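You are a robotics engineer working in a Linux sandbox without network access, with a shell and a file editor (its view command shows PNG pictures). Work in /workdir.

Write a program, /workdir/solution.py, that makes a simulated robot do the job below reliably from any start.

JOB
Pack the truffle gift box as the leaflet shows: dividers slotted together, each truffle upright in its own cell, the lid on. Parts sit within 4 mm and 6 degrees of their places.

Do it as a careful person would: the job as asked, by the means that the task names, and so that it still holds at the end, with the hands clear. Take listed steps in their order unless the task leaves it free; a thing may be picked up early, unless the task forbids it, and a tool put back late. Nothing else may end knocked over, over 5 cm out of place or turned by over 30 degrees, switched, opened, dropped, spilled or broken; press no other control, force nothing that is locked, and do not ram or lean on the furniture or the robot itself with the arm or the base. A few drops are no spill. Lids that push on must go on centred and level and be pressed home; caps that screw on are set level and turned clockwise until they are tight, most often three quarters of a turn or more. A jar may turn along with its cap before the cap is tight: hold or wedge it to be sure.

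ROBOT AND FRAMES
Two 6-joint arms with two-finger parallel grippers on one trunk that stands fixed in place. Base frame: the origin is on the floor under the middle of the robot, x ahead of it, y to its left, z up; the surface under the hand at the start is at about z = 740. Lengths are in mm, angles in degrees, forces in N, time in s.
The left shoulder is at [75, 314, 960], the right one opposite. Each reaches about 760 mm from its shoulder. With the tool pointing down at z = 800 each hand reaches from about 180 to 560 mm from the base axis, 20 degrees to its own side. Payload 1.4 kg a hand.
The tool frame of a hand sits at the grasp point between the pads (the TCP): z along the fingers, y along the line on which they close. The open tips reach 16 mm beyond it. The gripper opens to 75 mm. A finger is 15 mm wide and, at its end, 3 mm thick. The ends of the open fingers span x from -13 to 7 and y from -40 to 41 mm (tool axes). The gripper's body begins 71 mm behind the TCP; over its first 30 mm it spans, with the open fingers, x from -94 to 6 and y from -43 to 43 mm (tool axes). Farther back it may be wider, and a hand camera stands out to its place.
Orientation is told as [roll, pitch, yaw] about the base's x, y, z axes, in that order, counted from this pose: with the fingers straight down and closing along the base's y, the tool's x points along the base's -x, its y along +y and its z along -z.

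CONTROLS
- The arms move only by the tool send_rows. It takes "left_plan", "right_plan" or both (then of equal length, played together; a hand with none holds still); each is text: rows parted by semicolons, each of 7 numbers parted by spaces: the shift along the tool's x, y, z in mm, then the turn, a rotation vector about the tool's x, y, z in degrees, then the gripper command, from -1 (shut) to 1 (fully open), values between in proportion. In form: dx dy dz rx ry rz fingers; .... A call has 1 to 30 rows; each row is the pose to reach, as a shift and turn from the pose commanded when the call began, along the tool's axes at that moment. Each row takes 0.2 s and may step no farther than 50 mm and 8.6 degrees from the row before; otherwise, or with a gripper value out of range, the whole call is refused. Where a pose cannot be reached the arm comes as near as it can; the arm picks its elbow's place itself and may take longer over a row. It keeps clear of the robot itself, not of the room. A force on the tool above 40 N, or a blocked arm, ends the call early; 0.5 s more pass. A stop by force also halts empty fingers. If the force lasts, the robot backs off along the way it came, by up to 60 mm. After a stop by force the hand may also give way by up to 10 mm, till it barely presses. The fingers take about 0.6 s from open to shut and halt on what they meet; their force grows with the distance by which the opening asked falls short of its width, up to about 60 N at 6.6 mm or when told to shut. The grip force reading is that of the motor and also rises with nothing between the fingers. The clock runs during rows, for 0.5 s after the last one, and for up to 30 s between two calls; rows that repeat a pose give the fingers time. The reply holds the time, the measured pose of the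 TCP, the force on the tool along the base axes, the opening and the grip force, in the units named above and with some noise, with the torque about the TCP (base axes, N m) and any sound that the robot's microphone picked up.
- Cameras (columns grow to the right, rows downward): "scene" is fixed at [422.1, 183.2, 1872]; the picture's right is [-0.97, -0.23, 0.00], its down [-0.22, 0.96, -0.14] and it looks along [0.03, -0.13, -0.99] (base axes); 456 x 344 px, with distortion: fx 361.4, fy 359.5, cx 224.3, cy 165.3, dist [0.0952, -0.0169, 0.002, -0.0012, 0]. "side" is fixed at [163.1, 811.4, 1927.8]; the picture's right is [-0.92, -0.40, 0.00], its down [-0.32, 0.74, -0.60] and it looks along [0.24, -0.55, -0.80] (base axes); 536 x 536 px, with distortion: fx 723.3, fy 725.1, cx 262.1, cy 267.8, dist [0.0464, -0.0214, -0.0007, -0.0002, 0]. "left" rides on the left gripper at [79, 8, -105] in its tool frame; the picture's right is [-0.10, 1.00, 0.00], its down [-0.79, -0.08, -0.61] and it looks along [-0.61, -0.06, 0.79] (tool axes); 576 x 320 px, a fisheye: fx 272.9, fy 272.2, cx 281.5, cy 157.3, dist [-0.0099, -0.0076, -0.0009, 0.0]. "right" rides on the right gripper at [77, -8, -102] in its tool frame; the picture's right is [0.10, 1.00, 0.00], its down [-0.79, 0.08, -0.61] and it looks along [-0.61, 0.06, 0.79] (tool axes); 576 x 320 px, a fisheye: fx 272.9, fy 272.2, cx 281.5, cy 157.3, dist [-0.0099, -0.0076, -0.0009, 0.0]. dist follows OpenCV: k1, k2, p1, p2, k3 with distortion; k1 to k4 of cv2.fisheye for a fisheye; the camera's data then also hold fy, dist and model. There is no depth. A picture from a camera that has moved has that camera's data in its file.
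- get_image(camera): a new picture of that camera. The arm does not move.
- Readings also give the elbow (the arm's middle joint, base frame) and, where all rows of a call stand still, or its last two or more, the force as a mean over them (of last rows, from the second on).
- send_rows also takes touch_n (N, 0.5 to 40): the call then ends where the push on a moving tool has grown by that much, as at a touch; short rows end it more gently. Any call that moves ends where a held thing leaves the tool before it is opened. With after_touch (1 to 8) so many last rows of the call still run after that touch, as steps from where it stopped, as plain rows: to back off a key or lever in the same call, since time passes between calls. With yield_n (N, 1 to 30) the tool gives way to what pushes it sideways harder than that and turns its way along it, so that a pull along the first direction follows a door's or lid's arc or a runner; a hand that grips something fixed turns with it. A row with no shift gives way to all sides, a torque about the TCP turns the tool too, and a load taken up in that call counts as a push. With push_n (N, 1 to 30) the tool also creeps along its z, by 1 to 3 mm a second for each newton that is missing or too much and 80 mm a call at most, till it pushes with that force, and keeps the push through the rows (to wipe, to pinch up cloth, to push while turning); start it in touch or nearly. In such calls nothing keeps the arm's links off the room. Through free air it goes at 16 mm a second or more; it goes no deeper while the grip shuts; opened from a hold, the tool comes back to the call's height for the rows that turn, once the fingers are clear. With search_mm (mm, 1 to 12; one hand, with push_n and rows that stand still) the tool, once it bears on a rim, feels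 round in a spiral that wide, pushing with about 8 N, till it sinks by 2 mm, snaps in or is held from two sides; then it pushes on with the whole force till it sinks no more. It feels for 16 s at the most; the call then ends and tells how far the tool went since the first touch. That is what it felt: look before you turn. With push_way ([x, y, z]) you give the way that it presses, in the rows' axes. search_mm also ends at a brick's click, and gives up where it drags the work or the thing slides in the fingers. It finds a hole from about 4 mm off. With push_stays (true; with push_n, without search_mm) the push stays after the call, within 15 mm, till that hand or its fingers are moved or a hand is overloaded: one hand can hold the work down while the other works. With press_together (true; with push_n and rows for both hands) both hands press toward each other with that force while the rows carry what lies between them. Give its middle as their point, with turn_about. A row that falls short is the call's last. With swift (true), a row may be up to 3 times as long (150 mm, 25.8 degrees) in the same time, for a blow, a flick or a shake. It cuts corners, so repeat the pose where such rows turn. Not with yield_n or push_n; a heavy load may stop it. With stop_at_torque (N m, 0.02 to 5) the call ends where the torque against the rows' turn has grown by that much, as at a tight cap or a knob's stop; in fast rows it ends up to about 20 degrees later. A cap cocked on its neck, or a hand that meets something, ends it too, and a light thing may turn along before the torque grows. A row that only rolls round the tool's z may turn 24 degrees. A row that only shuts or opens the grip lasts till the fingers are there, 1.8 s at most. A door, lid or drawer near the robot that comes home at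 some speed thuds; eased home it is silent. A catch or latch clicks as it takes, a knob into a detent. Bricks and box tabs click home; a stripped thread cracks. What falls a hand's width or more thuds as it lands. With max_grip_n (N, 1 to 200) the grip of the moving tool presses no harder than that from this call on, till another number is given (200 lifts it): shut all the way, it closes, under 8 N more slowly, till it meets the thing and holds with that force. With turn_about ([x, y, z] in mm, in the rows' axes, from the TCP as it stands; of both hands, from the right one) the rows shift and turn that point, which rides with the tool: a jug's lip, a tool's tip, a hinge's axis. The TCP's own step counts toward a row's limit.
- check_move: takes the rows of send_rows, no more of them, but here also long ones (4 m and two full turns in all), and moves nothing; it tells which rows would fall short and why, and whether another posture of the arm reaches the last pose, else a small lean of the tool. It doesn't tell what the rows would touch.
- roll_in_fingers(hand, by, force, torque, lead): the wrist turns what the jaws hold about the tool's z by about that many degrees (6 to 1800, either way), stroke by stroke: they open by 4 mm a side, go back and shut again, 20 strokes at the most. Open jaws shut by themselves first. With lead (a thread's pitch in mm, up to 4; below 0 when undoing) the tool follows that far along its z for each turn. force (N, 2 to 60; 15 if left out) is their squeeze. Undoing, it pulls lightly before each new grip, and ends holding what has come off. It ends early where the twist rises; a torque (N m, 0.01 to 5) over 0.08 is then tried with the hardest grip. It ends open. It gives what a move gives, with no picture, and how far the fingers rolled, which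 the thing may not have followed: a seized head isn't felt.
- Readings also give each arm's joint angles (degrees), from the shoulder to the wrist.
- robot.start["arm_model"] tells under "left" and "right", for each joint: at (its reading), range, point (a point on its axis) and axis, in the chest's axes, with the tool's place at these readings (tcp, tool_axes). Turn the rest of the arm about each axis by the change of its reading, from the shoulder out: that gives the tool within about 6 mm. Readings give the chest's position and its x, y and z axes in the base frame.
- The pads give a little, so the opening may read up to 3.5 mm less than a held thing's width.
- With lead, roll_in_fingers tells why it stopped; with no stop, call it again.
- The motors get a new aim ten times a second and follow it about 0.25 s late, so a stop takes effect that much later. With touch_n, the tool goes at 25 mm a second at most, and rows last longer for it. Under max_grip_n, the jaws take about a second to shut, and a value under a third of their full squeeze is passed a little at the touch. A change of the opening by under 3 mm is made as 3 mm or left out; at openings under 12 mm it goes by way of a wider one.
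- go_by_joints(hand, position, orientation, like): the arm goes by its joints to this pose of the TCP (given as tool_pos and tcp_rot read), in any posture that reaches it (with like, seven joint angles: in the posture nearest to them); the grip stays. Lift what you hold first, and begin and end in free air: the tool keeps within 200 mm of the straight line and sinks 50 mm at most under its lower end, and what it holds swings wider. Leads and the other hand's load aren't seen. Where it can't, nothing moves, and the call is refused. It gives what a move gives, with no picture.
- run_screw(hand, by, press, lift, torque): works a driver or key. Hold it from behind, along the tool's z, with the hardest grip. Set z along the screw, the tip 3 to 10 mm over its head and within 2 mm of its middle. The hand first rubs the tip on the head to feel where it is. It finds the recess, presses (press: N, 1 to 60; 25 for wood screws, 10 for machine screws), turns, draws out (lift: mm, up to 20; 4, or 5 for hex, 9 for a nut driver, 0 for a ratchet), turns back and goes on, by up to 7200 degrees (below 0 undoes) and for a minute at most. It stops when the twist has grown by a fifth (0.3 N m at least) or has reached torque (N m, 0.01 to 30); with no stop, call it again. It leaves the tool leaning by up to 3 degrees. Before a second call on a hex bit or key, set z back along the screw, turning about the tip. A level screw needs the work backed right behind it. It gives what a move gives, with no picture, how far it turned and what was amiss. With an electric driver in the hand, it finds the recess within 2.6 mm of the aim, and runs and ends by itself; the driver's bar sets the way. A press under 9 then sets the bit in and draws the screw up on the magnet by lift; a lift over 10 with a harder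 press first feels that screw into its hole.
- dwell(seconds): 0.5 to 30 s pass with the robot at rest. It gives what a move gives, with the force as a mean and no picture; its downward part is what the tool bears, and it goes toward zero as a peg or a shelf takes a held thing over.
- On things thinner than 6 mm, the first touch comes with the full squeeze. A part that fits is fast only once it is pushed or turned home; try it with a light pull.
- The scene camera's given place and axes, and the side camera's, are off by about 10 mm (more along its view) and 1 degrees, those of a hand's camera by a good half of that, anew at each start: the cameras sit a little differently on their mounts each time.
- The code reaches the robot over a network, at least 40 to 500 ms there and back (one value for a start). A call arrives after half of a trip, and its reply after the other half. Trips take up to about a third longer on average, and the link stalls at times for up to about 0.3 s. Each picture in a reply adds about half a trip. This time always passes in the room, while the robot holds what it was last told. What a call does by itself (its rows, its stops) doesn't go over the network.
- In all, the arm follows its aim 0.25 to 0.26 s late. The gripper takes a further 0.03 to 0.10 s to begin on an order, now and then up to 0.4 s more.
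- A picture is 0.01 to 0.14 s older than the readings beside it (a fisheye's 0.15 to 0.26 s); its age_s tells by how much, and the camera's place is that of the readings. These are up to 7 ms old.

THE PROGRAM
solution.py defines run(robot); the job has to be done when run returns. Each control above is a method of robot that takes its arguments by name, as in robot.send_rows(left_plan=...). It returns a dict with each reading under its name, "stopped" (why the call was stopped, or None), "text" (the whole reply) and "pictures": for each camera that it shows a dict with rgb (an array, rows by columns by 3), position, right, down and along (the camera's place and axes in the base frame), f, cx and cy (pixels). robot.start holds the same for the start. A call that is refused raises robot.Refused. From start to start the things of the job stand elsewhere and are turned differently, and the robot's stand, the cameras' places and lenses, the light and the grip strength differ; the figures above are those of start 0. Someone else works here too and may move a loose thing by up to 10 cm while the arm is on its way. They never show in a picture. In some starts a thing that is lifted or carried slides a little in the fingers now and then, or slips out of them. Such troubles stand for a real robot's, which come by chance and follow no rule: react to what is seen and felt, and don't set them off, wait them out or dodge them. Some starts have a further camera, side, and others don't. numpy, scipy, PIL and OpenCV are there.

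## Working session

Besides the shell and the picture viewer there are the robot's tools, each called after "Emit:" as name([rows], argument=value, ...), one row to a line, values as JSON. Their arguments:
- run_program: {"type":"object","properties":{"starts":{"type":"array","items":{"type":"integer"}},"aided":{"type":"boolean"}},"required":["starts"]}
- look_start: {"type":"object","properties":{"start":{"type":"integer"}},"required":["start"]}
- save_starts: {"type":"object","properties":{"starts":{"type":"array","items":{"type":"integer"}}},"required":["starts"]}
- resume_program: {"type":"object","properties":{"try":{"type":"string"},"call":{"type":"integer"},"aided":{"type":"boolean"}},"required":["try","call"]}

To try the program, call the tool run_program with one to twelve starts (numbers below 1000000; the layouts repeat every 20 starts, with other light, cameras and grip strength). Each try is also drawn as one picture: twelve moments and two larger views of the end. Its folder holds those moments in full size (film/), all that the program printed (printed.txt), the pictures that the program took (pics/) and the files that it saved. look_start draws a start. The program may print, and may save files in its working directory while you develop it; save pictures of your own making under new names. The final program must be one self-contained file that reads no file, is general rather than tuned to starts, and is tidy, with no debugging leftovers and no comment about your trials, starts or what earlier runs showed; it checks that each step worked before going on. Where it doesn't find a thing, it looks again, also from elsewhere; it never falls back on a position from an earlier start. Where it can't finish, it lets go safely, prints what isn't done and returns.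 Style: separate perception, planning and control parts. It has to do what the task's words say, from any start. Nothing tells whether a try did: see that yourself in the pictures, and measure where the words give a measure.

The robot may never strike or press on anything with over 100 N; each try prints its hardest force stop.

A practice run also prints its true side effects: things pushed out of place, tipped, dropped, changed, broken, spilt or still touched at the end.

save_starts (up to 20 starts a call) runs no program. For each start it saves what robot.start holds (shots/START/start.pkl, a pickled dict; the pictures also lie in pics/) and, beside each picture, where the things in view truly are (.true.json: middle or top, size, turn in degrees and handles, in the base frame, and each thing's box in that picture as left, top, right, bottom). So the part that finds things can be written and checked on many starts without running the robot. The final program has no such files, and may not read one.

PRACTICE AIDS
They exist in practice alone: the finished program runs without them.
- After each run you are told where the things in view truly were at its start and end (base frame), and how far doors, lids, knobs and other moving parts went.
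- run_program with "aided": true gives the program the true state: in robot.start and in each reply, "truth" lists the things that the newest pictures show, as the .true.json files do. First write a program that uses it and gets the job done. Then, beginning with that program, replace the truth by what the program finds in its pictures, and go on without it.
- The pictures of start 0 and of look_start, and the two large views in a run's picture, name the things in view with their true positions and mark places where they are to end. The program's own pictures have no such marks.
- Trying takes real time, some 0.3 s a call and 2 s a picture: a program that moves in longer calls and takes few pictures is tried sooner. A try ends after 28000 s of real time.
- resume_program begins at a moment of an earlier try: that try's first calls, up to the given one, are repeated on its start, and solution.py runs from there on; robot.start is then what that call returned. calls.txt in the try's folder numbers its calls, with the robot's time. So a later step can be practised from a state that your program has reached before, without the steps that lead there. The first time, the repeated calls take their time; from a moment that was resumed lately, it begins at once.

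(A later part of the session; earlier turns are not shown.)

```bash
cd /workdir; cat src/45_eye.py src/50_survey.py src/55_plan.py
```

```text
class Thing:
    """A loose part; place is its pose on the site where it stands, held that in the tool frame."""

    def __init__(self, kind, shape, place):
        self.kind, self.shape, self.place = kind, shape, place
        self.held = self.source = None


class Site:
    """A tray, the box or the lid, with the things that stand on or in it."""

    def __init__(self, name, shape):
        self.name, self.shape, self.things = name, shape, []
        self.pose = self.last_seen = self.home = None

    def take_hint(self, found):
        """Takes a rough new pose, unless it only confirms the old one or lies farther off than anything gets pushed."""
        if self.pose is None:
            self.pose = found
        elif self.shape is not LID and self.last_seen is not None and apart(self.last_seen, found) > 160:
            return
        elif apart(self.pose, found) > 25 or abs(wrap(heading(self.pose) - heading(found), 180)) > 6:
            self.pose = facing(found, heading(self.pose))

    def distance(self, thing):
        """How far ahead of the robot the thing stands."""
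        return (self.pose @ thing.place)[0, 3]

    def parts(self, without=None):
        return [(thing.shape, thing.place) for thing in self.things if thing is not without]

    def sights(self, view, eye, placer, others):
        """The edges by which the site is found. Loose cards only hide others: their places are less sure."""
        parts, sights = [(self.shape, np.eye(4))] + self.parts(), []
        for channel in {view.suited_to(shape): None for shape, _ in parts if not isinstance(shape, Divider)}:
            own = [part for part in parts if view.suited_to(part[0]) is channel]
            rest = [part for part in parts if view.suited_to(part[0]) is not channel]
            sights.append((channel, visible_edges(own, eye, rest + list(others)), placer))
        return sights

    def fit(self, thing, views, spread=(2, 2, 1)):
        """Fits the thing's place to the views; returns how much of its outline they confirm.

        The spread is (along, across, turn). A card may also lean; its top is what counts.
        """
        others = self.parts(thing) + [(self.shape, np.eye(4))]
        top, free = shift(z=CARD_HEIGHT - 4), np.eye(6)[[0, 1, 5, 3]]
        spread = np.array([*spread, 2.0]) * ((1, 1, 0.001, 0.001) if thing.shape is TRUFFLE else 1)

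        def placed(x):
            return thing.place @ top @ twist(x @ free) @ inverse(top)

        def prepared(x):
            T = placed(x)
            return Fit([(view.suited_to(thing.shape), visible_edges([(thing.shape, T)], view.pose[:3, 3], others).moved(inverse(T)),
                         lambda x, back=inverse(view.pose): back @ placed(x)) for view in views], spread, x, slack=1.3)

        fit = prepared(np.zeros(4))
        fit = fit.search(draws=600, finalists=3) if max(spread) > 2 else fit.refine((4, 3))
        fit = prepared(fit.x).refine((3, 2))
        note("fit", thing.kind, fit.support, fit.x, fit=fit if len(views) == 1 else None)
        if fit.support > 0.4:
            thing.place = thing.place @ planar(fit.x)
        return fit.support


# How far a look may correct (the site's shift, its turn, the hand's height, its lean).
NEAR, FAR, UNKNOWN = (4, 1.5, 2.5, 0.7), (35, 10, 4, 1), (18, 4, 5, 3.5)


class Eye:
    """The camera on one hand. What it sees of a site also corrects that hand's height and lean."""

    def __init__(self, robot, arm):
        self.robot, self.arm = robot, arm
        self.mount = self.told_mount = inverse(arm.read_pose) @ View(robot.start["pictures"][arm.hand]).pose

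    def picture(self):
        view = View(self.robot.get_image(camera=self.arm.hand)["pictures"][self.arm.hand])
        self.arm.read_pose = view.pose @ inverse(self.told_mount)
        return view

    def fit_mount(self, shots):
        """Finds how the camera sits from pictures of the fingers, (view, opening) each."""
        back = inverse(self.mount)
        fit = Fit([(view, finger_edges(opening), lambda x: twist(x) @ back) for view, opening in shots],
                  (4, 4, 8, 0.6, 0.6, 0.6)).search()
        note("mount", self.arm.hand, fit.support, fit.x)
        if fit.support > 0.7:
            self.mount = inverse(twist(fit.x) @ back)
        return fit.support > 0.7

    def view(self):
        """A picture with the gripper left out, posed in the tool frame."""
        view = self.picture()
        for hull in hand_hulls(self.arm.opening):
            view.hide(apply(inverse(self.mount), hull), 3)
        view.pose = self.mount
        return view

    def look(self, site, spreads=(NEAR, FAR), covers=(), keep=True, least=0.42):
        """Takes a picture and finds the site in it; returns the view, posed in the site's frame, or None.

        covers lists what else hides a part of the site, as (shape, pose in the site's frame).
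        A hand that presses on something is bent: then don't keep the corrections.
        """
        view = self.view()
        hand, back, start, load = self.arm.pose, inverse(self.mount), site.pose, self.arm.load

        def change(x):
            return x[..., 3:] @ np.eye(6)[[2, 3, 4]]

        def placer(x):
            return back @ inverse(displaced(hand, change(x))) @ start @ planar(x)

        def prepared(x, spread):
            camera = inverse(placer(x))
            others = list(covers) + ([(load.shape, camera @ back @ load.held)] if load else [])
            return Fit(site.sights(view, camera[:3, 3], placer, others), np.array(spread)[[0, 0, 1, 2, 3, 3]],
                       x, slack=1.75 if site.shape is TRAY else 1.0)

        best = None
        for spread in spreads:
            x = prepared(np.zeros(6), spread).search(draws=int(np.clip(250 * spread[0], 800, 9000))).x
            fit = prepared(x, spread).refine((3, 2))
            if best is None or fit.support > best.support + 0.03:
                best = fit
            if best.support > 0.7 and np.all(np.abs(best.x) < 2.2 * best.spread):
                break
        note("locate", self.arm.hand, site.name, best.support, best.x, fit=best)
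        if best.support < least:
            return None
        view.pose = inverse(placer(best.x))
        if keep:
            site.pose = site.last_seen = start @ planar(best.x)
            self.arm.correct(change(best.x))
        return view

    def hand_in(self, view):
        """The tool's pose in the frame that the view is posed in."""
        return view.pose @ inverse(self.mount)

    def in_hand(self, view, shape, guess, spread):
        """The pose of the held thing in the tool frame, or None if it isn't there."""
        start = inverse(self.mount) @ guess
        edges = visible_edges([(shape, np.eye(4))], inverse(start)[:3, 3])
        fit = Fit([(view, edges, lambda x: start @ twist(x))], spread).search(draws=800)
        note("in_hand", fit.support, fit.x, fit.deviation, fit=fit)
        return guess @ twist(fit.x) if fit.support > 0.45 else None

    def card_in_hand(self, view, shape, guess):
        """The same for a card, which shows edge on: where its gold ends tells how it lies lengthwise."""
        offsets, width = np.arange(-16, 20, 0.25), 12
        line = apply(inverse(self.mount) @ guess, np.outer(offsets - shape.half, (1, 0, 0)))
        at = view.pixels(line)
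        gold = np.convolve(view.golden.colours(at)[:, 0] - DULL, np.ones(width) / width, "same")
        rise = (np.roll(gold, -width // 2) - np.roll(gold, width // 2)) * view.shows(at)
        end = width + rise[width:-width].argmax()
        note("card", offsets[end], rise[end], np.median(gold[end:]))
        level = np.median(gold[end:])
        if level < 15:
            return None
        return guess @ shift(offsets[end]) if rise[end] > 0.55 * level else guess

    def learn(self, site, sightings):
        """Fits the arm's errors to sightings of the site: (pose read, the site's pose in the tool frame) each."""
        arm, start = self.arm, site.pose

        def misfit(x):
            arm.set_errors(x[:3], x[3:6])
            hands = [arm.true_pose(read) for read, _ in sightings]
            seen = [start @ planar(x[6:]) @ inverse(relative) for _, relative in sightings]
            drift = np.mean([hand[:3, 3] - read[:3, 3] for hand, (read, _) in zip(hands, sightings)], 0)
            return np.concatenate([difference(a, b) / (1, 1, 1.5, 0.3, 0.3, 0.3) for a, b in zip(hands, seen)]
                                  + [x[:3] / 4, drift / (1, 1, 10)])

        x = least_squares(misfit, np.zeros(9), x_scale=(1, 1, 1, 3, 3, 3, 3, 3, 1), ftol=1e-4).x
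        worst = np.abs(misfit(x)).max()
        note("learn", arm.hand, x, float(worst))
        site.pose = start @ planar(x[6:])
        return worst < 4


FLAVOURS = ("carob", "coconut", "raspberry")
GRID_STEP = 2.5


def ground_grid(margin):
    """Points on a tray and on the table round it, in the tray's frame."""
    x, y = (np.arange(-half - margin, half + margin, GRID_STEP) for half in TRAY_SIZE[:2])
    x, y = np.meshgrid(x, y)
    return np.stack([x, y, TRAY_SIZE[2] * ((np.abs(x) < TRAY_SIZE[0]) & (np.abs(y) < TRAY_SIZE[1]))], -1)


def tray_colour(view):
    colours, shown = view.sample(ground_grid(-5)[::4, ::4])
    return np.median(colours[shown], 0) if shown.sum() > 20 else np.full(3, 100.0)


def flavour(views, place):
    """A truffle's kind by the colour of its top, against the tray's grey."""
    top = np.array([[(x, y, TRUFFLE_MIDDLE + 8) for x in (-4, 0, 4) for y in (-4, 0, 4)]])
    seen = []
    for view in views:
        colours, shown = view.sample(top + place[:3, 3])
        seen += list(colours[shown] / tray_colour(view))
    if not seen:
        return None
    red, green, blue = np.median(seen, 0)
    note("colour", np.array([red, green, blue]), red / green, blue / green)
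    if red < 1.2 * green:
        return "coconut" if green > 0.9 else None
    return "raspberry" if blue > 1.02 * green else "carob" if blue > 0.63 * green else None


def find_truffles(tray, views, margin, others):
    grid = ground_grid(margin)
    total, count = 0.0, 0.0
    for view in views:
        points, tangents = (part[..., 3:-2, :] for part in Truffle.rims(grid + Truffle.CENTRE, view.pose[:3, 3], 18))
        T = inverse(view.pose)
        at, normals = view.outline(apply(T, points), rotate(T, tangents))
        shown = view.shows(at)
        total += (view.edge_response(at, normals, False, 2) * shown).mean(-1)
        count += shown.mean(-1)
    scores = total / np.maximum(count, min(1.6, 0.7 * len(views)))
    for card in tray.things:
        if isinstance(card.shape, Divider):
            along, across, _ = np.moveaxis(np.abs(apply(inverse(card.place), grid)), -1, 0)
            scores[(along < card.shape.half + 5) & (across < TRUFFLE_RADIUS - 2)] = 0
    for site, size in others:
        inside = np.abs(apply(inverse(site.pose) @ tray.pose, grid)[..., :2]) < size[:2] + 5
        scores[inside.all(-1)] = 0
    for _ in range(20):
        best = np.unravel_index(scores.argmax(), scores.shape)
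        if scores[best] < 0.3:
            break
        note("peak", float(scores[best]), grid[best])
        scores[np.linalg.norm(grid - grid[best], axis=-1) < 1.7 * TRUFFLE_RADIUS] = 0
        thing = Thing("truffle", TRUFFLE, pose(grid[best]))
        if tray.fit(thing, views) > 0.55:
            thing.kind = flavour(views, thing.place)
            if thing.kind:
                tray.things.append(thing)


def check_truffles(box, views):
    """Measures where the truffles stand in the box, and strikes out those that aren't there."""
    box.things = [thing for thing in box.things if thing.shape is not TRUFFLE or box.fit(thing, views, (3, 3, 1)) > 0.35]


def find_packed(box, views, kind, place):
    """Adds a part to the box's list if it shows at its place there."""
    thing = Thing(kind, SEATED.get(kind, TRUFFLE), place)
    if box.fit(thing, views, (3, 3, 1) if thing.shape is TRUFFLE else (0.5, 1, 0.5)) > 0.5:
        box.things.append(thing)


def find_dividers(tray, views):
    grid = ground_grid(0)
    column = grid[:, :, None] + np.outer((3, 7, 11, 15, 19), (0, 0, 1))
    gold, count = 0.0, 0.0
    for view in views:
        colours, shown = view.sample(column)
        share = np.clip((yellowness(colours) - yellowness(tray_colour(view)) - 0.06) / 0.12, 0, 1)
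        gold += (share * shown).mean(-1)
        count += shown.mean(-1)
    gold = (gold / np.maximum(count, 0.8)).astype(np.float32)
    yaws = np.arange(0, 180, 3.0)
    half = int(SHORT_DIVIDER.half / GRID_STEP)
    bar = np.zeros((2 * half + 1,) * 2, np.float32)
    bar[half] = 1 / len(bar)
    bars = [cv2.warpAffine(bar, cv2.getRotationMatrix2D((half, half), -yaw, 1), bar.shape) for yaw in yaws]
    for _ in range(8):
        scores = np.array([cv2.filter2D(gold, -1, bar, borderType=cv2.BORDER_CONSTANT) for bar in bars])
        k, row, column = np.unravel_index(scores.argmax(), scores.shape)
        if scores[k, row, column] < 0.33:
            break
        place = flat_pose(*grid[row, column], yaws[k])
        along, across = np.moveaxis(apply(inverse(place), grid)[..., :2], -1, 0)
        strip = (np.abs(across) < 4) & (np.abs(along) < 125) & (gold > 0.6 * scores[k, row, column])
        first, last = np.percentile(along[strip], (2, 98))
        gold[(np.abs(across) < 25) & (np.abs(along) < 125)] = 0
        kind, shape = ("long divider", LONG_DIVIDER) if last - first > 127 else ("short divider", SHORT_DIVIDER)
        thing = Thing(kind, shape, place @ shift((first + last) / 2))
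        note("bar", float(scores[k, row, column]), place[:3, 3], yaws[k], float(last - first))
        if last - first > 90 and tray.fit(thing, views, (5, 1.5, 1)) > 0.25:
            tray.things.append(thing)


# ======================================================================
# Planning
# ======================================================================

WORK_PLACE = (400.0, 10.0)
TOLERANCE = 3.0                               # a truffle that is seen farther off is centred anew
CLEAR = BOX_SIZE[2] + 36                      # a carried card's foot above the table
HOVER = RIB_TOP + 2.5                         # the same, just before it meets a slot
IN_CELL = 2 * TRUFFLE_RADIUS + 1.5            # an opening that frees a truffle and still fits a cell
RELEASE = (1.2, 0.0, 5.5)                     # where a truffle is let go: high, so that the open fingers don't wedge
IN_PLANE = np.array([1, 0, 1, 0, 1, 0])        # how a card can move between the pads
WINDOW = (RIB_TOP + BOX_SIZE[2]) / 2          # between the dividers' tops and the box's rim


def parking_pose(side):
    return tool_pose((280, 310 * side, TABLE_Z + 130))


def at_work_place(box):
    return np.hypot(*(box.pose[:2, 3] - WORK_PLACE)) < 50 and abs(wrap(heading(box.pose) - 90, 180)) < 20


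def bearing(arm, T):
    x, y = T[:2, 3] - arm.chain.root[:2]
    return np.degrees(np.arctan2(y, x))


def facing(T, direction):
    """The pose of a thing that is alike end for end, with its x axis as near to the direction as can be."""
    return T @ turn(z=180) if abs(wrap(heading(T) - direction)) > 90 else T


def facing_on(site, place, direction):
    return inverse(site.pose) @ facing(site.pose @ place, direction)


def tips_at(point, yaw=0.0, pitch=0.0, roll=0.0):
    """The tool pose that has its fingertips at the point."""
    return tool_pose(point, yaw, pitch, roll) @ shift(z=-FINGERTIP)


def least_lean(arm, make, most=45):
    """Of the poses make(angle), that with the least angle which the arm reaches."""
    return next((make(angle) for angle in range(0, most, 2) if arm.reaches(make(angle))), make(most))


def viewpoint(arm, site, ahead, aside, height, yaw=0.0, pitch=10.0):
    """A tool pose near the site, told as the arm faces it."""
    frame = flat_pose(*site.pose[:2, 3], TABLE_Z, bearing(arm, site.pose))
    return least_lean(arm, lambda more: frame @ tool_pose((ahead, aside, height), yaw, pitch + more))


def watching_pose(arm, box):
    """Beside the box, clear of the other hand."""
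    x, y = box.pose[:2, 3]
    return tool_pose((x - 10, y + 185 * arm.side, TABLE_Z + 125), -25 * arm.side, 16)


def wall_grip(arm, end, depth):
    """The tool pose that pinches the box's wall at this end, in that end's frame."""
    wall = (BOX_SIZE[0] - BOX_WALL / 2, 0, BOX_SIZE[2] - depth)
    return inverse(end) @ least_lean(arm, lambda pitch: end @ tips_at(wall, -90 * arm.side, 18 + pitch))


def card_grip(card, along=0.0, depth=9.0, pitch=0.0, roll=0.0):
    """The tool pose whose fingers straddle a standing card's top."""
    return card @ shift(along, 0, CARD_HEIGHT - depth / 2) @ tips_at((0, 0, 0), 0, pitch, roll) @ shift(z=depth / 2)


def card_pinch(shape):
    """How a card is held, in its own frame; the end next to the camera stays in view."""
    return card_grip(np.eye(4), -24) if shape is LONG_DIVIDER else card_grip(np.eye(4), pitch=12)


def card_rest(shape, place):
    """Where a card can be stood askew in the box, to make it level in the fingers."""
    if shape is LONG_DIVIDER:
        return place @ turn(z=24)
    way = 1 if place[:2, 3] @ place[:2, 1] < 1 else -1
    return flat_pose(0, 0, BOX_WALL + CARD_HEIGHT, heading(place) + 45 * way)


def centred(held, point):
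    """A thing's pose in the tool frame once the fingers have shut on this point of it."""
    return shift(y=-apply(held, point)[1]) @ held


def at_height(T, z):
    return shift(z=z - T[2, 3]) @ T


def truffle_grip(cell):
    """How a truffle is held for this cell, in its own frame: the hand leans clear of the walls."""
    u, v = cell[:2, 3]
    corner = abs(u) > CELL and abs(v) > CELL / 2
    return tips_at(Truffle.CENTRE, pitch=20, roll=9 * np.sign(cell[:2, 3] @ cell[:2, 1]) * corner) @ shift(z=2.5)


def centring_pinch(arm, box, truffle, cell):
    """The tool pose, in the box's frame, and the opening at which the closing fingers push a truffle to its cell's middle.

    They close along the larger part of its offset, and stay as high on its top as that offset needs.
    """
    off = truffle.place[:2, 3] - cell[:2, 3]
    frame = facing_on(box, flat_pose(*cell[:3, 3], 90 if abs(off[0]) > abs(off[1]) else 0), -45 * arm.side)
    along, across = off @ frame[:2, :2]
    outward = cell[:2, 3] @ frame[:2, 1]
    roll = 5 * np.sign(outward) * (abs(outward) > 0.75 * CELL)
    half = np.clip(IN_CELL / 2 - 1 - abs(across), 9, 11.3)
    middle, height = Truffle.CENTRE + (along / 2, 0, 0), np.sqrt(TRUFFLE_RADIUS ** 2 - half ** 2)
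    tool = least_lean(arm, lambda pitch: box.pose @ frame @ tips_at(middle, 0, pitch, roll) @ shift(z=-height))
    return inverse(box.pose) @ tool, 2 * half - 1.5


def lid_seat(box):
    return facing_on(box, shift(z=BOX_SIZE[2] - LID_SKIRT), 90)


def knob_grip(lid, pitch):
    return lid @ tips_at((0, 0, (KNOB_FOOT + KNOB_TOP) / 2), -90, pitch) @ shift(z=9)


def leaflet():
    """The parts in their order, as (kind, place in the box's frame)."""
    cells = {"carob": [(1.5, 1), (-1.5, 1), (1.5, -1), (-1.5, -1)],
             "coconut": [(1.5, 0), (-1.5, 0), (0.5, 1), (-0.5, -1)],
             "raspberry": [(0.5, 0), (-0.5, 0), (-0.5, 1), (0.5, -1)]}
    return ([("long divider", flat_pose(0, v * CELL, BOX_WALL, 0)) for v in (0.5, -0.5)]
            + [("short divider", flat_pose(u * CELL, 0, BOX_WALL, 90)) for u in (0, 1, -1)]
            + [(kind, flat_pose(u * CELL, v * CELL, BOX_WALL, 90 if v else 0)) for kind in FLAVOURS for u, v in cells[kind]])
```

```bash
cd /workdir; cat src/60_arm.py; cat dev/dbg.py dev/e8.py
```

```text
# ======================================================================
# Control
# ======================================================================

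class Trouble(Exception):
    """A step that could not be done."""


class Arm:
    """One arm. Callers give true poses; the readings differ from them by errors that the eye finds."""

    OPEN = 74.8

    def __init__(self, robot, hand):
        self.robot, self.hand = robot, hand
        self.side = 1 if hand == "left" else -1
        self.chain = Kinematics(self.side)
        self.set_errors(np.zeros(3), np.zeros(3))
        self._take(robot.start)
        self.aim = self.read_pose
        self.asked_opening = self.OPEN
        self.eye = Eye(robot, self)
        self.load = self.site = None

    def _take(self, reply):
        turned = Rotation.from_euler("xyz", reply[self.hand + "_tcp_rot"], degrees=True).as_matrix()
        self.read_pose = pose(reply[self.hand + "_tool_pos"], turned @ FINGERS_DOWN)
        self.opening = reply[self.hand + "_gripper_width"]
        self.force = np.array(reply[self.hand + "_ft_force"])
        self.reply = reply

    def _call(self, control, **arguments):
        try:
            self._take(control(**arguments))
        except self.robot.Refused as refusal:
            raise Trouble("the %s arm refused: %s" % (self.hand, refusal))

    def set_errors(self, wrist, drift):
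        self.offsets = np.concatenate([np.zeros(3), wrist])
        self.drift, self.lean = np.array(drift, float), np.eye(3)
        self.corrections = {}

    def attend(self, site):
        """The errors differ with the posture, so each site keeps its own corrections."""
        self.corrections[self.site] = self.drift, self.lean
        self.site = site
        self.drift, self.lean = self.corrections.get(site, (self.drift, self.lean))

    def correct(self, change):
        self.drift = self.drift + change[:3]
        self.lean = rot(change[3:]) @ self.lean

    def true_pose(self, read):
        T = self.chain.forward(self.chain.solve(read)[0] + self.offsets)
        return pose(T[:3, 3] + self.drift, self.lean @ T[:3, :3])

    def joints_for(self, T):
        q, spare = self.chain.solve(pose(T[:3, 3] - self.drift, self.lean.T @ T[:3, :3]))
        return q - self.offsets, spare

    def reaches(self, T, spare=12.0):
        """Whether the pose leaves the elbow bent, both as it is read and as it truly is."""
        q, left = self.joints_for(T)
        return min(left, self.chain.solve(T)[1]) >= spare and bool(np.all((q > self.chain.LOW) & (q < self.chain.HIGH)))

    @property
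    def pose(self):
        return self.true_pose(self.read_pose)

    @property
    def goal(self):
        """Where the tool would be if nothing touched it."""
        return self.true_pose(self.aim)

    def swing_to(self, goal):
        """A long move through free air, by the joints."""
        read = self.chain.forward(self.joints_for(goal)[0])
        angles = Rotation.from_matrix(read[:3, :3] @ FINGERS_DOWN).as_euler("xyz", degrees=True)
        self._call(self.robot.go_by_joints, hand=self.hand, position=read[:3, 3].tolist(), orientation=angles.tolist())
        self.aim = read if np.linalg.norm(difference(read, self.read_pose)) < 10 else self.read_pose

    def _path(self, goals, step):
        """Joint angles, row by row: the tool goes straight while the wrist turns evenly."""
        here, path = self.goal, []
        for goal in goals:
            start, end = self.joints_for(here)[0], self.joints_for(goal)[0]
            change = difference(goal, here)
            turning = max(np.linalg.norm(change[3:]), abs(end[5] + end[0] - start[5] - start[0]))
            count = int(np.ceil(max(np.linalg.norm(change[:3]) / step, turning / min(6.0, step / 2.5), 0.5)))
            for share in np.arange(1, count + 1) / count:
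                R = self.true_pose(self.chain.forward(start + share * (end - start)))[:3, :3]
                path.append(self.chain.forward(self.joints_for(pose(here[:3, 3] + share * change[:3], R))[0]))
            here = goal
        return path

    def move(self, *goals, step=35.0, opening=None, rest=2, touching=False, **options):
        """Goes through the goals; touching tells that the hand may end short of them.

        A move that ends in free air also corrects the estimate of where the motors aim.
        """
        path = self._path(goals, step) or [self.aim]
        path += [path[-1]] * rest
        if opening is not None:
            self.asked_opening = opening
        while path:
            part, path = path[:28], path[28:]
            fingers = np.clip(2 * self.asked_opening / self.OPEN - 1, -1, 1)
            rows = [" ".join("%.3f" % v for v in (*untwist(inverse(self.aim) @ T), fingers)) for T in part]
            self._call(self.robot.send_rows, **{self.hand + "_plan": "; ".join(rows)}, **options)
            self.aim = part[-1]
            miss = difference(self.read_pose, self.aim)
            note("move", self.hand, self.pose[:3, 3], miss, self.force, self.opening, self.reply["stopped"])
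            if self.reply["stopped"]:
                self.aim = self.read_pose
                if "left the tool" in self.reply["stopped"]:
                    self.load = None
                raise Trouble("the %s arm was stopped: %s" % (self.hand, self.reply["stopped"]))
        if goals and not touching:
            if miss[2] > 3 and self.force[2] > 9:
                raise Trouble("the %s hand came down on something" % self.hand)
            short = np.linalg.norm(miss[:3])
            self.aim = displaced(self.aim, miss * (0.5 if short < 6 else 1.0))
            if short > 25:
                raise Trouble("the %s arm doesn't get there" % self.hand)

    def settle(self, goal, within=0.7, tries=4):
        """Goes to the goal and works off what the joints' friction leaves."""
        for _ in range(tries):
            self.move(goal, step=15.0, rest=1)
            miss = difference(self.pose, goal)
            if np.linalg.norm(miss[:3]) < within and np.linalg.norm(miss[3:]) < 0.6 * within:
                break

    def rise(self, by, **options):
        self.move(shift(z=by) @ self.goal, **options)

    def steered_to(self, goal):
        """Where to aim so that the tool gets to the goal, if it trails its aim as it does now."""
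        return goal @ inverse(self.pose) @ self.goal

    def sink(self, most):
        """Goes on down in short steps till something bears the tool."""
        free = np.clip(self.force[2], 0.5, 2.5)
        for _ in range(int(most / 3)):
            self.rise(-3, touching=True)
            if self.force[2] > free + 3:
                break

    def fingers(self, opening, rest=3, **options):
        self.move(opening=opening, rest=rest, **options)

    def grip(self, site, thing, force):
        """Shuts the fingers on a thing of the site."""
        self.fingers(0, rest=7, max_grip_n=force)
        site.things = [other for other in site.things if other is not thing]
        self.load, thing.source = thing, site

    def let_go(self, opening):
        self.fingers(opening)
        self.load = None

    def park(self):
        """Goes up and back to the arm's own side, unless it is there."""
        here, goal = self.goal, parking_pose(self.side)
        if np.linalg.norm(difference(self.pose, goal)) > 20:
            self.move(at_height(here, max(here[2, 3], TABLE_Z + 110)), goal)

    def see(self, site, *spreads, **options):
        """Finds the site. A look that fails or corrects the hand by much is repeated: the arm may have swayed."""
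        for _ in range(2):
            before = self.pose
            view = self.eye.look(site, spreads or (NEAR, FAR), **options)
            change = difference(self.pose, before)
            if view and abs(change[2]) < 4.5 and np.linalg.norm(change[3:]) < 1.3:
                break
        if not view:
            raise Trouble("lost sight of the " + site.name)
        return view

    def carrying_to(self, place):
        """The tool pose that has the load at this place."""
        return place @ inverse(self.load.held)


import pickle, time
np.set_printoptions(precision=2, suppress=True, linewidth=200)
NOTES = open('notes.txt', 'w'); LOG = []; T0 = time.time(); STATE = {'n': 0, 'truth': None, 'pic': None}


def note(tag, *args, fit=None):
    print('%4d %4.0f %s' % (STATE['n'], time.time() - T0, tag), *['%.2f' % a if isinstance(a, float) else a for a in args], flush=True, file=NOTES)
    if fit is not None and fit.sights:
        im = cv2.resize(fit.sights[0][0].rgb[..., ::-1], None, fx=2, fy=2, interpolation=cv2.INTER_CUBIC)
        for (view, _, _), (at, _), shown, good in zip(fit.sights, fit._outlines(fit.x), fit.shown, fit.matched):
            if view.rgb is not fit.sights[0][0].rgb: continue
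            for u, g in zip(at[shown], good[shown]):
                x, y = np.rint(u * 2 + .5).astype(int); im[y:y + 2, x:x + 2] = (0, 255, 0) if g else (0, 0, 255)
        STATE['k'] = STATE.get('k', 0) + 1
        cv2.imwrite('fit_%03d_%03d_%s.jpg' % (STATE['n'], STATE['k'], tag), im[::-1, ::-1], [1, 93, cv2.IMWRITE_JPEG_SAMPLING_FACTOR, cv2.IMWRITE_JPEG_SAMPLING_FACTOR_444])


class Spy:
    def __init__(s, robot): s.robot = robot; s.start = robot.start; s.Refused = robot.Refused; s.last = robot.start

    def __getattr__(s, name):
        def call(**kw):
            STATE['n'] += 1
            r = getattr(s.robot, name)(**kw)
            if r.get('truth'): STATE['truth'] = r['truth']
            if name == 'get_image':
                LOG.append(dict(n=STATE['n'], cam=kw['camera'], pic=r['pictures'][kw['camera']], truth=r.get('truth'),
                                read={k: v for k, v in s.last.items() if k not in ('pictures', 'truth', 'text')},
                                state={k: copy.deepcopy(f()) for k, f in WATCH.items()}))
            else: s.last = r
            return r
        return call


WATCH = {}; MOVES = []


_look = Eye.look
def look(self, site, spreads=(NEAR, FAR), covers=(), **kw):
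    names = {id(v): k for k, v in globals().items() if isinstance(v, Shape)}; load = self.arm.load
    info = dict(shape=names[id(site.shape)], pose=site.pose, things=[(t.kind, names[id(t.shape)], t.place) for t in site.things],
                held=[(names[id(load.shape)], load.held)] if load else [], covers=[(names[id(s)], T) for s, T in covers], spreads=spreads)
    view = _look(self, site, spreads, covers, **kw)
    info['result'] = view.pose if view else None; LOG[-1]['look'] = info
    return view
Eye.look = look


def watch(eyes):
    for h, e in eyes.items():
        WATCH[h] = lambda e=e: dict(mount=e.mount, pose=e.arm.pose, offsets=e.arm.offsets, drift=e.arm.drift, lean=e.arm.lean)


def checkpoint(job):
    save(job, '%02d' % len(job.steps)); note('step', job.steps[0][0])


def run(robot):
    try: main(Spy(robot))
    except Trouble as e: print('TROUBLE', e)
    finally: pickle.dump(LOG, open('log.pkl', 'wb'))


def save(job, name):
    """checkpoint for resume_program"""
    robot = job.robot
    class P(pickle.Pickler):
        def persistent_id(s, o):
            if o is robot: return 'robot'
            if isinstance(o, Shape): return next(k for k, v in globals().items() if v is o)
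            if isinstance(o, (type, type(save))) and globals().get(o.__name__) is o: return o.__name__
            if isinstance(o, dict) and 'pictures' in o: return 'reply'
    steps, job.steps = job.steps, len(job.steps)
    P(open('cp_%s.pkl' % name, 'wb')).dump((STATE['n'], job)); job.steps = steps; note('checkpoint', name, 'call', STATE['n'])
    open('cp_%s.key' % name, 'w').write(repr(robot.last['left_tool_pos'] + robot.last['right_tool_pos']))


def restore(robot, path=None):
    import glob
    if path is None:
        here = np.array(list(robot.start['left_tool_pos']) + list(robot.start['right_tool_pos']))
        keys = sorted(glob.glob('/workdir/runs/*/cp_*.key'), reverse=True)
        path = min(keys, key=lambda k: round(np.abs(np.array(eval(open(k).read())) - here).max(), 2))[:-3] + 'pkl'
    print('resumed', path)
    class U(pickle.Unpickler):
        def persistent_load(s, k): return robot if k == 'robot' else robot.start if k == 'reply' else globals()[k]
    STATE['n'], job = U(open(path, 'rb')).load(); watch({a.hand: a.eye for a in job.arms})
    job.steps = job.plan()[-job.steps:]; job.troubled = False
    return job


def truth(name, near=None):
    ts = [t for t in STATE['truth'] or [] if name in t['name']]
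    if near is not None: ts = sorted(ts, key=lambda t: np.hypot(*(near[:2, 3] - t['centre'][:2])))[:1]
    return [(*[int(v) for v in t['centre']], int(t['yaw']), t['tilt']) for t in ts]


def report(site):
    print('site', site.pose[:3, 3], round(heading(site.pose), 1), [(t.kind[:5], *np.round((site.pose @ t.place)[:2, 3]).astype(int).tolist()) for t in site.things])


def main(robot):
    if robot.start['t'] > 1:
        job = restore(robot)
    else:
        job = Packer(robot); watch({a.hand: a.eye for a in job.arms})
    undone = job.work()
    job.withdraw()
    if undone: print('Not done from', undone[0], len(undone))
```

```bash
cd /workdir; cat src/70_skills.py
```

```text
def wake(arm):
    """Parks the arm and finds how its camera sits."""
    with suppress(Trouble):
        arm.swing_to(parking_pose(arm.side))
    for yaw in (0, -25, 25):
        arm.move(parking_pose(arm.side) @ turn(z=yaw * arm.side))
        shots = []
        for opening in (20, 45, Arm.OPEN):
            arm.fingers(opening)
            shots.append((arm.eye.picture(), arm.opening))
        if arm.eye.fit_mount(shots):
            break


def find(arm, site):
    """Looks for the box or the lid where it is thought to be and where it last was, from one side after the other."""
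    arm.attend(site)
    guesses = [site.pose] + [T for T in [site.last_seen] if T is not None and apart(T, site.pose) > 40]
    for ahead, aside, height, yaw in ((-80, 0, 110, 0), (-110, 50, 160, -20), (-110, -50, 160, 20)):
        for site.pose in (T for T in guesses if T[1, 3] * arm.side > -170):
            arm.move(viewpoint(arm, site, ahead, aside, height, yaw, 20), opening=Arm.OPEN)
            if arm.eye.look(site, (UNKNOWN, FAR), least=0.55):
                return
    raise Trouble("can't find the " + site.name)


def fetch_box(arm, box):
    """Draws the box to the work place by an end wall."""
    end = inverse(box.pose) @ facing(box.pose, 90 * arm.side)
    depth, opening = (9, 14) if box.things else (12, 30)
    grip = end @ wall_grip(arm, box.pose @ end, depth)
    for height in (45, 18):
        arm.move(shift(z=height) @ box.pose @ grip, opening=opening)
        arm.see(box)
    arm.move(box.pose @ grip, step=15, touching=True)
    arm.fingers(2.5, rest=4)
    box.pose = flat_pose(*WORK_PLACE, TABLE_Z, 90 * arm.side) @ inverse(end)
    arm.move(shift(z=1) @ box.pose @ grip, step=15, touching=True)
    arm.fingers(min(opening, 20))
    arm.move(shift(z=50) @ arm.pose)


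def calibrate(arm, box):
    """Learns the arm's errors by looking at the box from three sides."""
    sightings = []
    arm.attend(box)
    for ahead, aside, height, yaw in ((-60, 0, 110, 0), (-20, 55, 90, -35), (-20, -55, 90, 35)):
        arm.move(viewpoint(arm, box, ahead, aside, height, yaw), opening=Arm.OPEN)
        arm.see(box, *((NEAR, UNKNOWN) if sightings else (UNKNOWN, FAR)))
        sightings.append((arm.read_pose, inverse(arm.pose) @ box.pose))
        if not arm.eye.learn(box, sightings):
            arm.set_errors(np.zeros(3), np.zeros(3))
            raise Trouble("the looks at the box don't agree")


def survey(arm, tray, box, lid):
    """Finds the dividers and the truffles on the tray and next to it."""
    tray.things, views = [], []
    arm.attend(tray)
    for ahead, aside, yaw in ((-90, 50, -45), (-125, 0, 0), (-90, -50, 45)):
        arm.move(viewpoint(arm, tray, ahead, aside, 130, yaw), opening=Arm.OPEN)
        view = arm.eye.look(tray, [(4, 1, 1.5, 0.4) if views else (18, 2.5, 1.5, 0.4)])
        views += [view] if view else []
    if not views:
        raise Trouble("can't find the " + tray.name)
    find_dividers(tray, views)
    find_truffles(tray, views, 40, [(box, BOX_SIZE), (lid, LID_SIZE)])
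    note("survey", [(t.kind[:3], *(tray.pose @ t.place)[:2, 3].round().astype(int).tolist()) for t in tray.things])


def aim_at(arm, site, thing, grip, heights, opening):
    """Comes down over a thing, looking at each height; grip is the tool's pose in the thing's frame."""
    arm.attend(site)
    for height in heights:
        for _ in range(3):
            arm.move(shift(z=height) @ site.pose @ thing.place @ grip, opening=opening)
            if site.fit(thing, [arm.see(site, NEAR)], (4, 3, 1)) < 0.45:
                raise Trouble("lost sight of the " + thing.kind)
            if apart(arm.pose, site.pose @ thing.place @ grip) < 3 + height / 8:
                break


def pull_tray(arm, tray, wanted):
    """Draws the tray near by a divider, till the hand can take all of them upright."""
    def reach_with(card, way, spare):
        return arm.reaches(shift(-way) @ tray.pose @ card.place @ card_pinch(card.shape), spare)

    cards = sorted((thing for thing in tray.things if isinstance(thing.shape, Divider)), key=tray.distance)
    for card in cards:
        card.place = facing_on(tray, card.place, -90 * arm.side)
    if reach_with(wanted, 0, 10):
        return
    way = next((way for way in range(0, 200, 10) if reach_with(cards[-1], way, 22)), None)
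    if way is None:
        raise Trouble("can't reach the " + wanted.kind)
    start = tray.pose @ cards[0].place
    hook = inverse(start) @ least_lean(arm, lambda roll: card_grip(start, depth=11, roll=roll * arm.side))
    aim_at(arm, tray, cards[0], hook, (70, 25), 18)
    start = tray.pose @ cards[0].place
    tray.home = tray.pose if tray.home is None else tray.home
    arm.move(start @ hook, step=15)
    # The wrist bends under the pull and would lift the card, so the path sinks.
    end = card_grip(shift(-way - 35, -8 * arm.side) @ start, depth=20)
    arm.move(shift(-30, 0, -8) @ start @ hook, end, step=10, touching=True)
    arm.move(shift(6) @ card_grip(flat_pose(*arm.pose[:2, 3], start[2, 3], heading(start)), depth=18), step=10, touching=True)
    tray.pose = shift(*(arm.pose[:2, 3] - start[:2, 3]) + (3, 0)) @ tray.pose
    arm.rise(45)
    arm.see(tray, (8, 3, 2, 0.5))
    note("pulled", tray.pose[:3, 3], heading(tray.pose), truth("long"))


def return_tray(arm, tray):
    """Pushes the tray back to where it stood, with a fingertip on each side of its near edge's middle."""
    arm.attend(tray)
    for _ in range(4):
        arm.move(viewpoint(arm, tray, -125, 0, 130), opening=Arm.OPEN)
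        arm.see(tray, (10, 4, 1.5, 0.4))
        note("pushed", tray.pose[:3, 3], heading(tray.pose), tray.home[:3, 3], heading(tray.home))
        if apart(tray.pose, tray.home) < 30:
            return
        edge = (-TRAY_SIZE[0], 0, 2)
        start, end = facing(tray.pose, 0) @ tips_at(edge), facing(tray.home, 0) @ tips_at(edge, pitch=10)
        arm.move(shift(-14, 0, 70) @ start, shift(-14, 0, 20) @ start)
        arm.move(shift(-14) @ start, shift(15) @ start, shift(25) @ end, step=10, touching=True)
        tray.pose = shift(*(arm.pose[:2, 3] - start[:2, 3])) @ tray.pose
        arm.move(shift(-20) @ arm.pose, shift(-20, 0, 70) @ arm.pose)
    raise Trouble("the %s doesn't slide back" % tray.name)


def see_box(arm, box, **options):
    view = arm.see(box, **options)
    if not at_work_place(box):
        raise Trouble("the box has moved")
    return view


def offset(arm, box, place, **options):
    """Looks how far the load is from a place in the box, along that place's axes."""
    miss = untwist(inverse(place) @ arm.eye.hand_in(see_box(arm, box, **options)) @ arm.load.held)
    note("offset", miss, truth("box"), truth(arm.load.kind, box.pose @ place))
    return miss


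def check_grip(arm):
    """A thick load has gone if the fingers have shut."""
    if arm.opening < 16:
        kind, arm.load = arm.load.kind, None
        raise Trouble("the %s isn't in the fingers" % kind)


def check_load(arm, view):
    """Finds whether the load is still in the fingers, and how it lies there now."""
    load = arm.load
    if isinstance(load.shape, Divider):
        held = arm.eye.card_in_hand(view, load.shape, load.held)
        if held is None:
            arm.load = None
            raise Trouble("the %s isn't in the fingers" % load.kind)
    else:
        check_grip(arm)
        held = arm.eye.in_hand(view, TRUFFLE, load.held, (2, 0.3, 2, 0.01, 0.01, 0.01)) if load.shape is TRUFFLE else None
    load.held = load.held if held is None else held


def put_back(arm):
    """Sets the load down where it was taken from."""
    site = arm.load.source
    arm.attend(site)
    down = arm.carrying_to(site.pose @ arm.load.place)
    arm.move(at_height(arm.pose, TABLE_Z + 110), at_height(down, TABLE_Z + 110), touching=True)
    arm.move(down, step=10, touching=True)
    arm.let_go(arm.opening + 8)
    arm.rise(60, step=15)


def take_card(arm, site, card):
    grip = card_pinch(card.shape)
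    aim_at(arm, site, card, grip, (45, 14), 14)
    arm.settle(site.pose @ card.place @ grip, within=1.2)
    error = untwist(inverse(site.pose @ card.place) @ arm.pose @ inverse(grip))
    card.held = inverse(twist(error * IN_PLANE) @ grip)
    arm.grip(site, card, 30)
    arm.rise(12, step=4, rest=0, touching=True)
    arm.rise(60)


def carry_over(arm, box, place):
    """Brings the load to a place over the box, also if the box has been shifted; returns the view from there."""
    arm.attend(box)
    for _ in range(3):
        arm.move(arm.carrying_to(box.pose @ place))
        view = see_box(arm, box)
        if apart(arm.pose, arm.carrying_to(box.pose @ place)) < 8:
            return view
    raise Trouble("the looks at the box don't agree")


def level_card(arm, box, rest):
    """Stands the card on something flat, so that it turns level in the fingers."""
    card = arm.load
    check_load(arm, carry_over(arm, box, at_height(rest, CLEAR)))
    arm.move(arm.carrying_to(box.pose @ at_height(rest, WINDOW + 12)), arm.carrying_to(box.pose @ shift(z=-7) @ rest),
             step=10, touching=True, max_grip_n=30)
    believed = arm.eye.hand_in(see_box(arm, box, keep=False)) @ card.held
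    slip = untwist(inverse(believed) @ flat_pose(*believed[:2, 3], rest[2, 3], heading(believed)))
    note("level", slip, truth(card.kind, box.pose @ rest))
    if abs(slip[2]) > 8:
        raise Trouble("the %s doesn't get down into the box" % card.kind)
    card.held = card.held @ twist(slip * IN_PLANE)
    arm.fingers(0, rest=2, max_grip_n=60)
    arm.move(arm.carrying_to(box.pose @ at_height(rest, WINDOW + 2)), step=10)
    see_box(arm, box)


def skew(card, miss):
    """How far the card's worse end is off its line."""
    return abs(miss[1]) + card.shape.half * abs(np.radians(miss[5]))


def line_up_card(arm, box, hover):
    """Turns the card straight between the walls, which centre it lengthwise, and brings it over its slots.

    Each correction ends on the way down, so that the joints' friction acts as it will in the slots.
    """
    card, goal = arm.load, arm.carrying_to(box.pose @ hover)
    for _ in range(5):
        arm.move(shift(z=7) @ goal, goal, step=7, touching=True)
        miss = offset(arm, box, hover)
        card.held = card.held @ shift(np.clip(miss[0], -1, 1) - miss[0])
        if skew(card, miss) < 1.0 and miss[2] < 2:
            break
        goal = arm.steered_to(arm.carrying_to(box.pose @ hover))


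def set_card(arm, box, place):
    """Slots the card home. It is pushed only lightly, since it wedges in the box if it tilts."""
    card = arm.load
    for aside in (0, 0, -1, 1, -2, 2):
        level_card(arm, box, card_rest(card.shape, place))
        hover = at_height(place, HOVER) @ shift(y=aside)
        line_up_card(arm, box, hover)
        arm.sink(HOVER - BOX_WALL + 9)
        miss = offset(arm, box, place, keep=False)
        if 2 < miss[2] < 8:
            arm.rise(-miss[2] - 2, step=3, touching=True)
            miss = offset(arm, box, place, keep=False)
        if miss[2] < 3 and skew(card, miss) < 3.5:
            break
        arm.move(*(arm.carrying_to(box.pose @ at_height(hover, z)) for z in (WINDOW, CLEAR)), step=8, touching=True)
    else:
        raise Trouble("the %s doesn't go home" % card.kind)
    arm.let_go(16)
    box.things.append(Thing(card.kind, SEATED[card.kind], place))
    arm.rise(50)


def take_truffle(arm, tray, truffle, cell):
    grip = truffle_grip(cell)
    truffle.place = truffle.place @ turn(z=bearing(arm, tray.pose @ truffle.place) - heading(tray.pose @ truffle.place))
    aim_at(arm, tray, truffle, grip, (30,), 46)
    for _ in range(3):
        arm.move(tray.pose @ truffle.place @ grip, step=10)
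        view = arm.see(tray, NEAR)
        if tray.fit(truffle, [view]) < 0.45:
            raise Trouble("lost sight of the " + truffle.kind)
        miss = difference(inverse(truffle.place) @ arm.eye.hand_in(view), grip)
        note("reach", miss)
        if np.all(np.abs(miss[:3]) < (2.0, 2.5, 1.3)):
            break
    else:
        if np.any(np.abs(miss[:3]) > 4):
            raise Trouble("can't get at the " + truffle.kind)
    truffle.held = centred(inverse(arm.eye.hand_in(view)) @ truffle.place, Truffle.CENTRE)
    arm.grip(tray, truffle, 4)
    arm.rise(60, step=15, rest=0, touching=True)
    check_grip(arm)


def steer(arm, box, tool, within, tries):
    """Works the tool to a pose in the box's frame, by sight."""
    for _ in range(tries):
        miss = difference(arm.eye.hand_in(see_box(arm, box)), tool)
        note("steer", miss)
        if np.hypot(*miss[:2]) < within and -2.5 < miss[2] < 1.3:
            break
        if arm.force[2] > 6:
            raise Trouble("the %s hand doesn't get into the cell" % arm.hand)
        arm.move(arm.steered_to(box.pose @ tool), step=5, touching=True)


def enter_cell(arm, box, tool):
    """Lowers the tool to a pose in the box's frame, with a stop above the dividers."""
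    arm.settle(box.pose @ shift(z=12) @ tool, within=1.5, tries=2)
    steer(arm, box, shift(z=12) @ tool, 2.0, 2)
    arm.move(arm.steered_to(box.pose @ tool), step=6, touching=True)
    steer(arm, box, tool, 1.1, 3)


def set_truffle(arm, box, place):
    """Stands the truffle in its cell. The fingers narrow on their way out, so that they can't take the dividers along."""
    truffle = arm.load
    check_load(arm, carry_over(arm, box, shift(z=48) @ place))
    enter_cell(arm, box, place @ shift(*RELEASE) @ inverse(truffle.held))
    check_grip(arm)
    arm.let_go(IN_CELL)
    truffle.place = place
    box.things.append(truffle)
    arm.rise(13, step=5, touching=True)
    arm.fingers(IN_CELL - 5, rest=2)
    arm.rise(32, step=16)
    if box.fit(truffle, [see_box(arm, box)], (3, 3, 1)) < 0.55:
        check_truffles(box, look_into(arm, box))
    if truffle not in box.things:
        raise Trouble("the %s isn't in its cell" % truffle.kind)
    note("placed", untwist(inverse(place) @ truffle.place)[:2], 1.2, truth("box"), truth(truffle.kind, box.pose @ place))


def centre_truffle(arm, box, truffle, cell):
    tool, opening = centring_pinch(arm, box, truffle, cell)
    arm.attend(box)
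    arm.move(at_height(arm.goal, max(arm.goal[2, 3], TABLE_Z + 80)), box.pose @ shift(z=40) @ tool, opening=IN_CELL)
    see_box(arm, box)
    enter_cell(arm, box, tool)
    with suppress(Trouble):   # the fingers may ride over its top, which is told as a loss
        arm.fingers(opening, rest=5, max_grip_n=3)
    arm.fingers(opening + 7)
    arm.rise(40, step=10)
    before = truffle.place
    box.fit(truffle, [see_box(arm, box)], (3, 3, 1))
    note("centred", before[:2, 3] - cell[:2, 3], truffle.place[:2, 3] - cell[:2, 3], truth(truffle.kind, box.pose @ cell))


def look_into(arm, box):
    """Views of the box from two sides."""
    views = []
    arm.attend(box)
    for ahead, aside, yaw in ((-20, 45, -30), (-20, -45, 30)):
        arm.move(viewpoint(arm, box, ahead, aside, 100, yaw), opening=Arm.OPEN)
        views.append(see_box(arm, box))
    return views


def take_lid(arm, site):
    site.pose = facing(site.pose, 90)
    grip = inverse(site.pose) @ least_lean(arm, lambda pitch: knob_grip(site.pose, pitch))
    arm.move(shift(z=35) @ site.pose @ grip, opening=48)
    arm.see(site)
    arm.move(shift(z=20) @ site.pose @ grip)
    arm.settle(site.pose @ grip, within=1.5)
    hand = arm.eye.hand_in(arm.see(site, NEAR, keep=False))
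    note("knob", difference(hand, grip), tilt(grip))
    lid = Thing("lid", LID, np.eye(4))
    lid.held = centred(inverse(hand), (0, 0, KNOB_FOOT))
    arm.grip(site, lid, 45)
    arm.rise(70, step=15)
    check_grip(arm)


def watch_box(arm, box):
    arm.park()
    arm.attend(box)
    arm.move(watching_pose(arm, box), opening=Arm.OPEN)


def see_lid(watcher, box, guess, spread=(2, 2, 2, 1, 1, 1)):
    """The lid's pose in the box's frame."""
    view = watcher.see(box, (2, 0.7, 0.3, 0.1), covers=[(LID, guess)], least=0.3)
    hand = watcher.eye.hand_in(view)
    seen = watcher.eye.in_hand(view, LID, inverse(hand) @ guess, spread)
    if seen is None:
        raise Trouble("lost sight of the lid")
    note("lid", untwist(hand @ seen), truth("box"), truth("lid"))
    return hand @ seen


def is_seated(lid, seat):
    miss = untwist(inverse(seat) @ lid)
    return np.hypot(*miss[:2]) < 3.5 and miss[2] < 2.8 and np.hypot(*miss[3:5]) < 1.3 and abs(miss[5]) < 2.5


def is_closed(watcher, box):
    with suppress(Trouble):
        return is_seated(see_lid(watcher, box, lid_seat(box)), lid_seat(box))
    return False


def set_lid(arm, watcher, box):
    """Puts the lid on and presses it home, guided by the other hand's camera."""
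    def moved(lid, goal, spread=(2, 2, 2, 1, 1, 1), touching=False):
        before = arm.pose
        if touching:
            arm.move(goal, step=3, touching=True)
        else:
            arm.settle(goal, within=0.5)
        check_grip(arm)
        return see_lid(watcher, box, inverse(box.pose) @ arm.pose @ inverse(before) @ box.pose @ lid, spread)

    seat = lid_seat(box)
    arm.attend(box)
    arm.move(*(arm.carrying_to(box.pose @ shift(z=z) @ seat) for z in (50, 25)))
    check_grip(arm)
    lid = see_lid(watcher, box, shift(z=25) @ seat, (6, 6, 6, 3, 3, 3))
    for aside in ((0, 0), (0, 0), (0, 1), (0, -1), (1, 0), (-1, 0)):
        above = seat @ shift(*aside, LID_SKIRT + 4)
        for _ in range(4):
            lid = moved(lid, box.pose @ above @ inverse(box.pose @ lid) @ arm.pose)
            miss = untwist(inverse(above) @ lid)
            if np.abs(miss[:2]).max() + 1.5 * abs(miss[5]) < 0.8:
                break
        lid = moved(lid, shift(z=-LID_SKIRT - 8 - miss[2]) @ arm.goal, (2, 2, 3, 2, 2, 1), touching=True)
        if is_seated(lid, seat):
            break
        lid = moved(lid, shift(z=LID_SKIRT + 10) @ arm.goal, (2, 2, 3, 2, 2, 1), touching=True)
    else:
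        raise Trouble("the lid doesn't go on")
    arm.rise(-10, step=3, touching=True)
    arm.rise(11, touching=True)
    arm.let_go(48)
    arm.rise(70, step=15)
    if not is_closed(watcher, box):
        raise Trouble("the lid didn't stay on")
```

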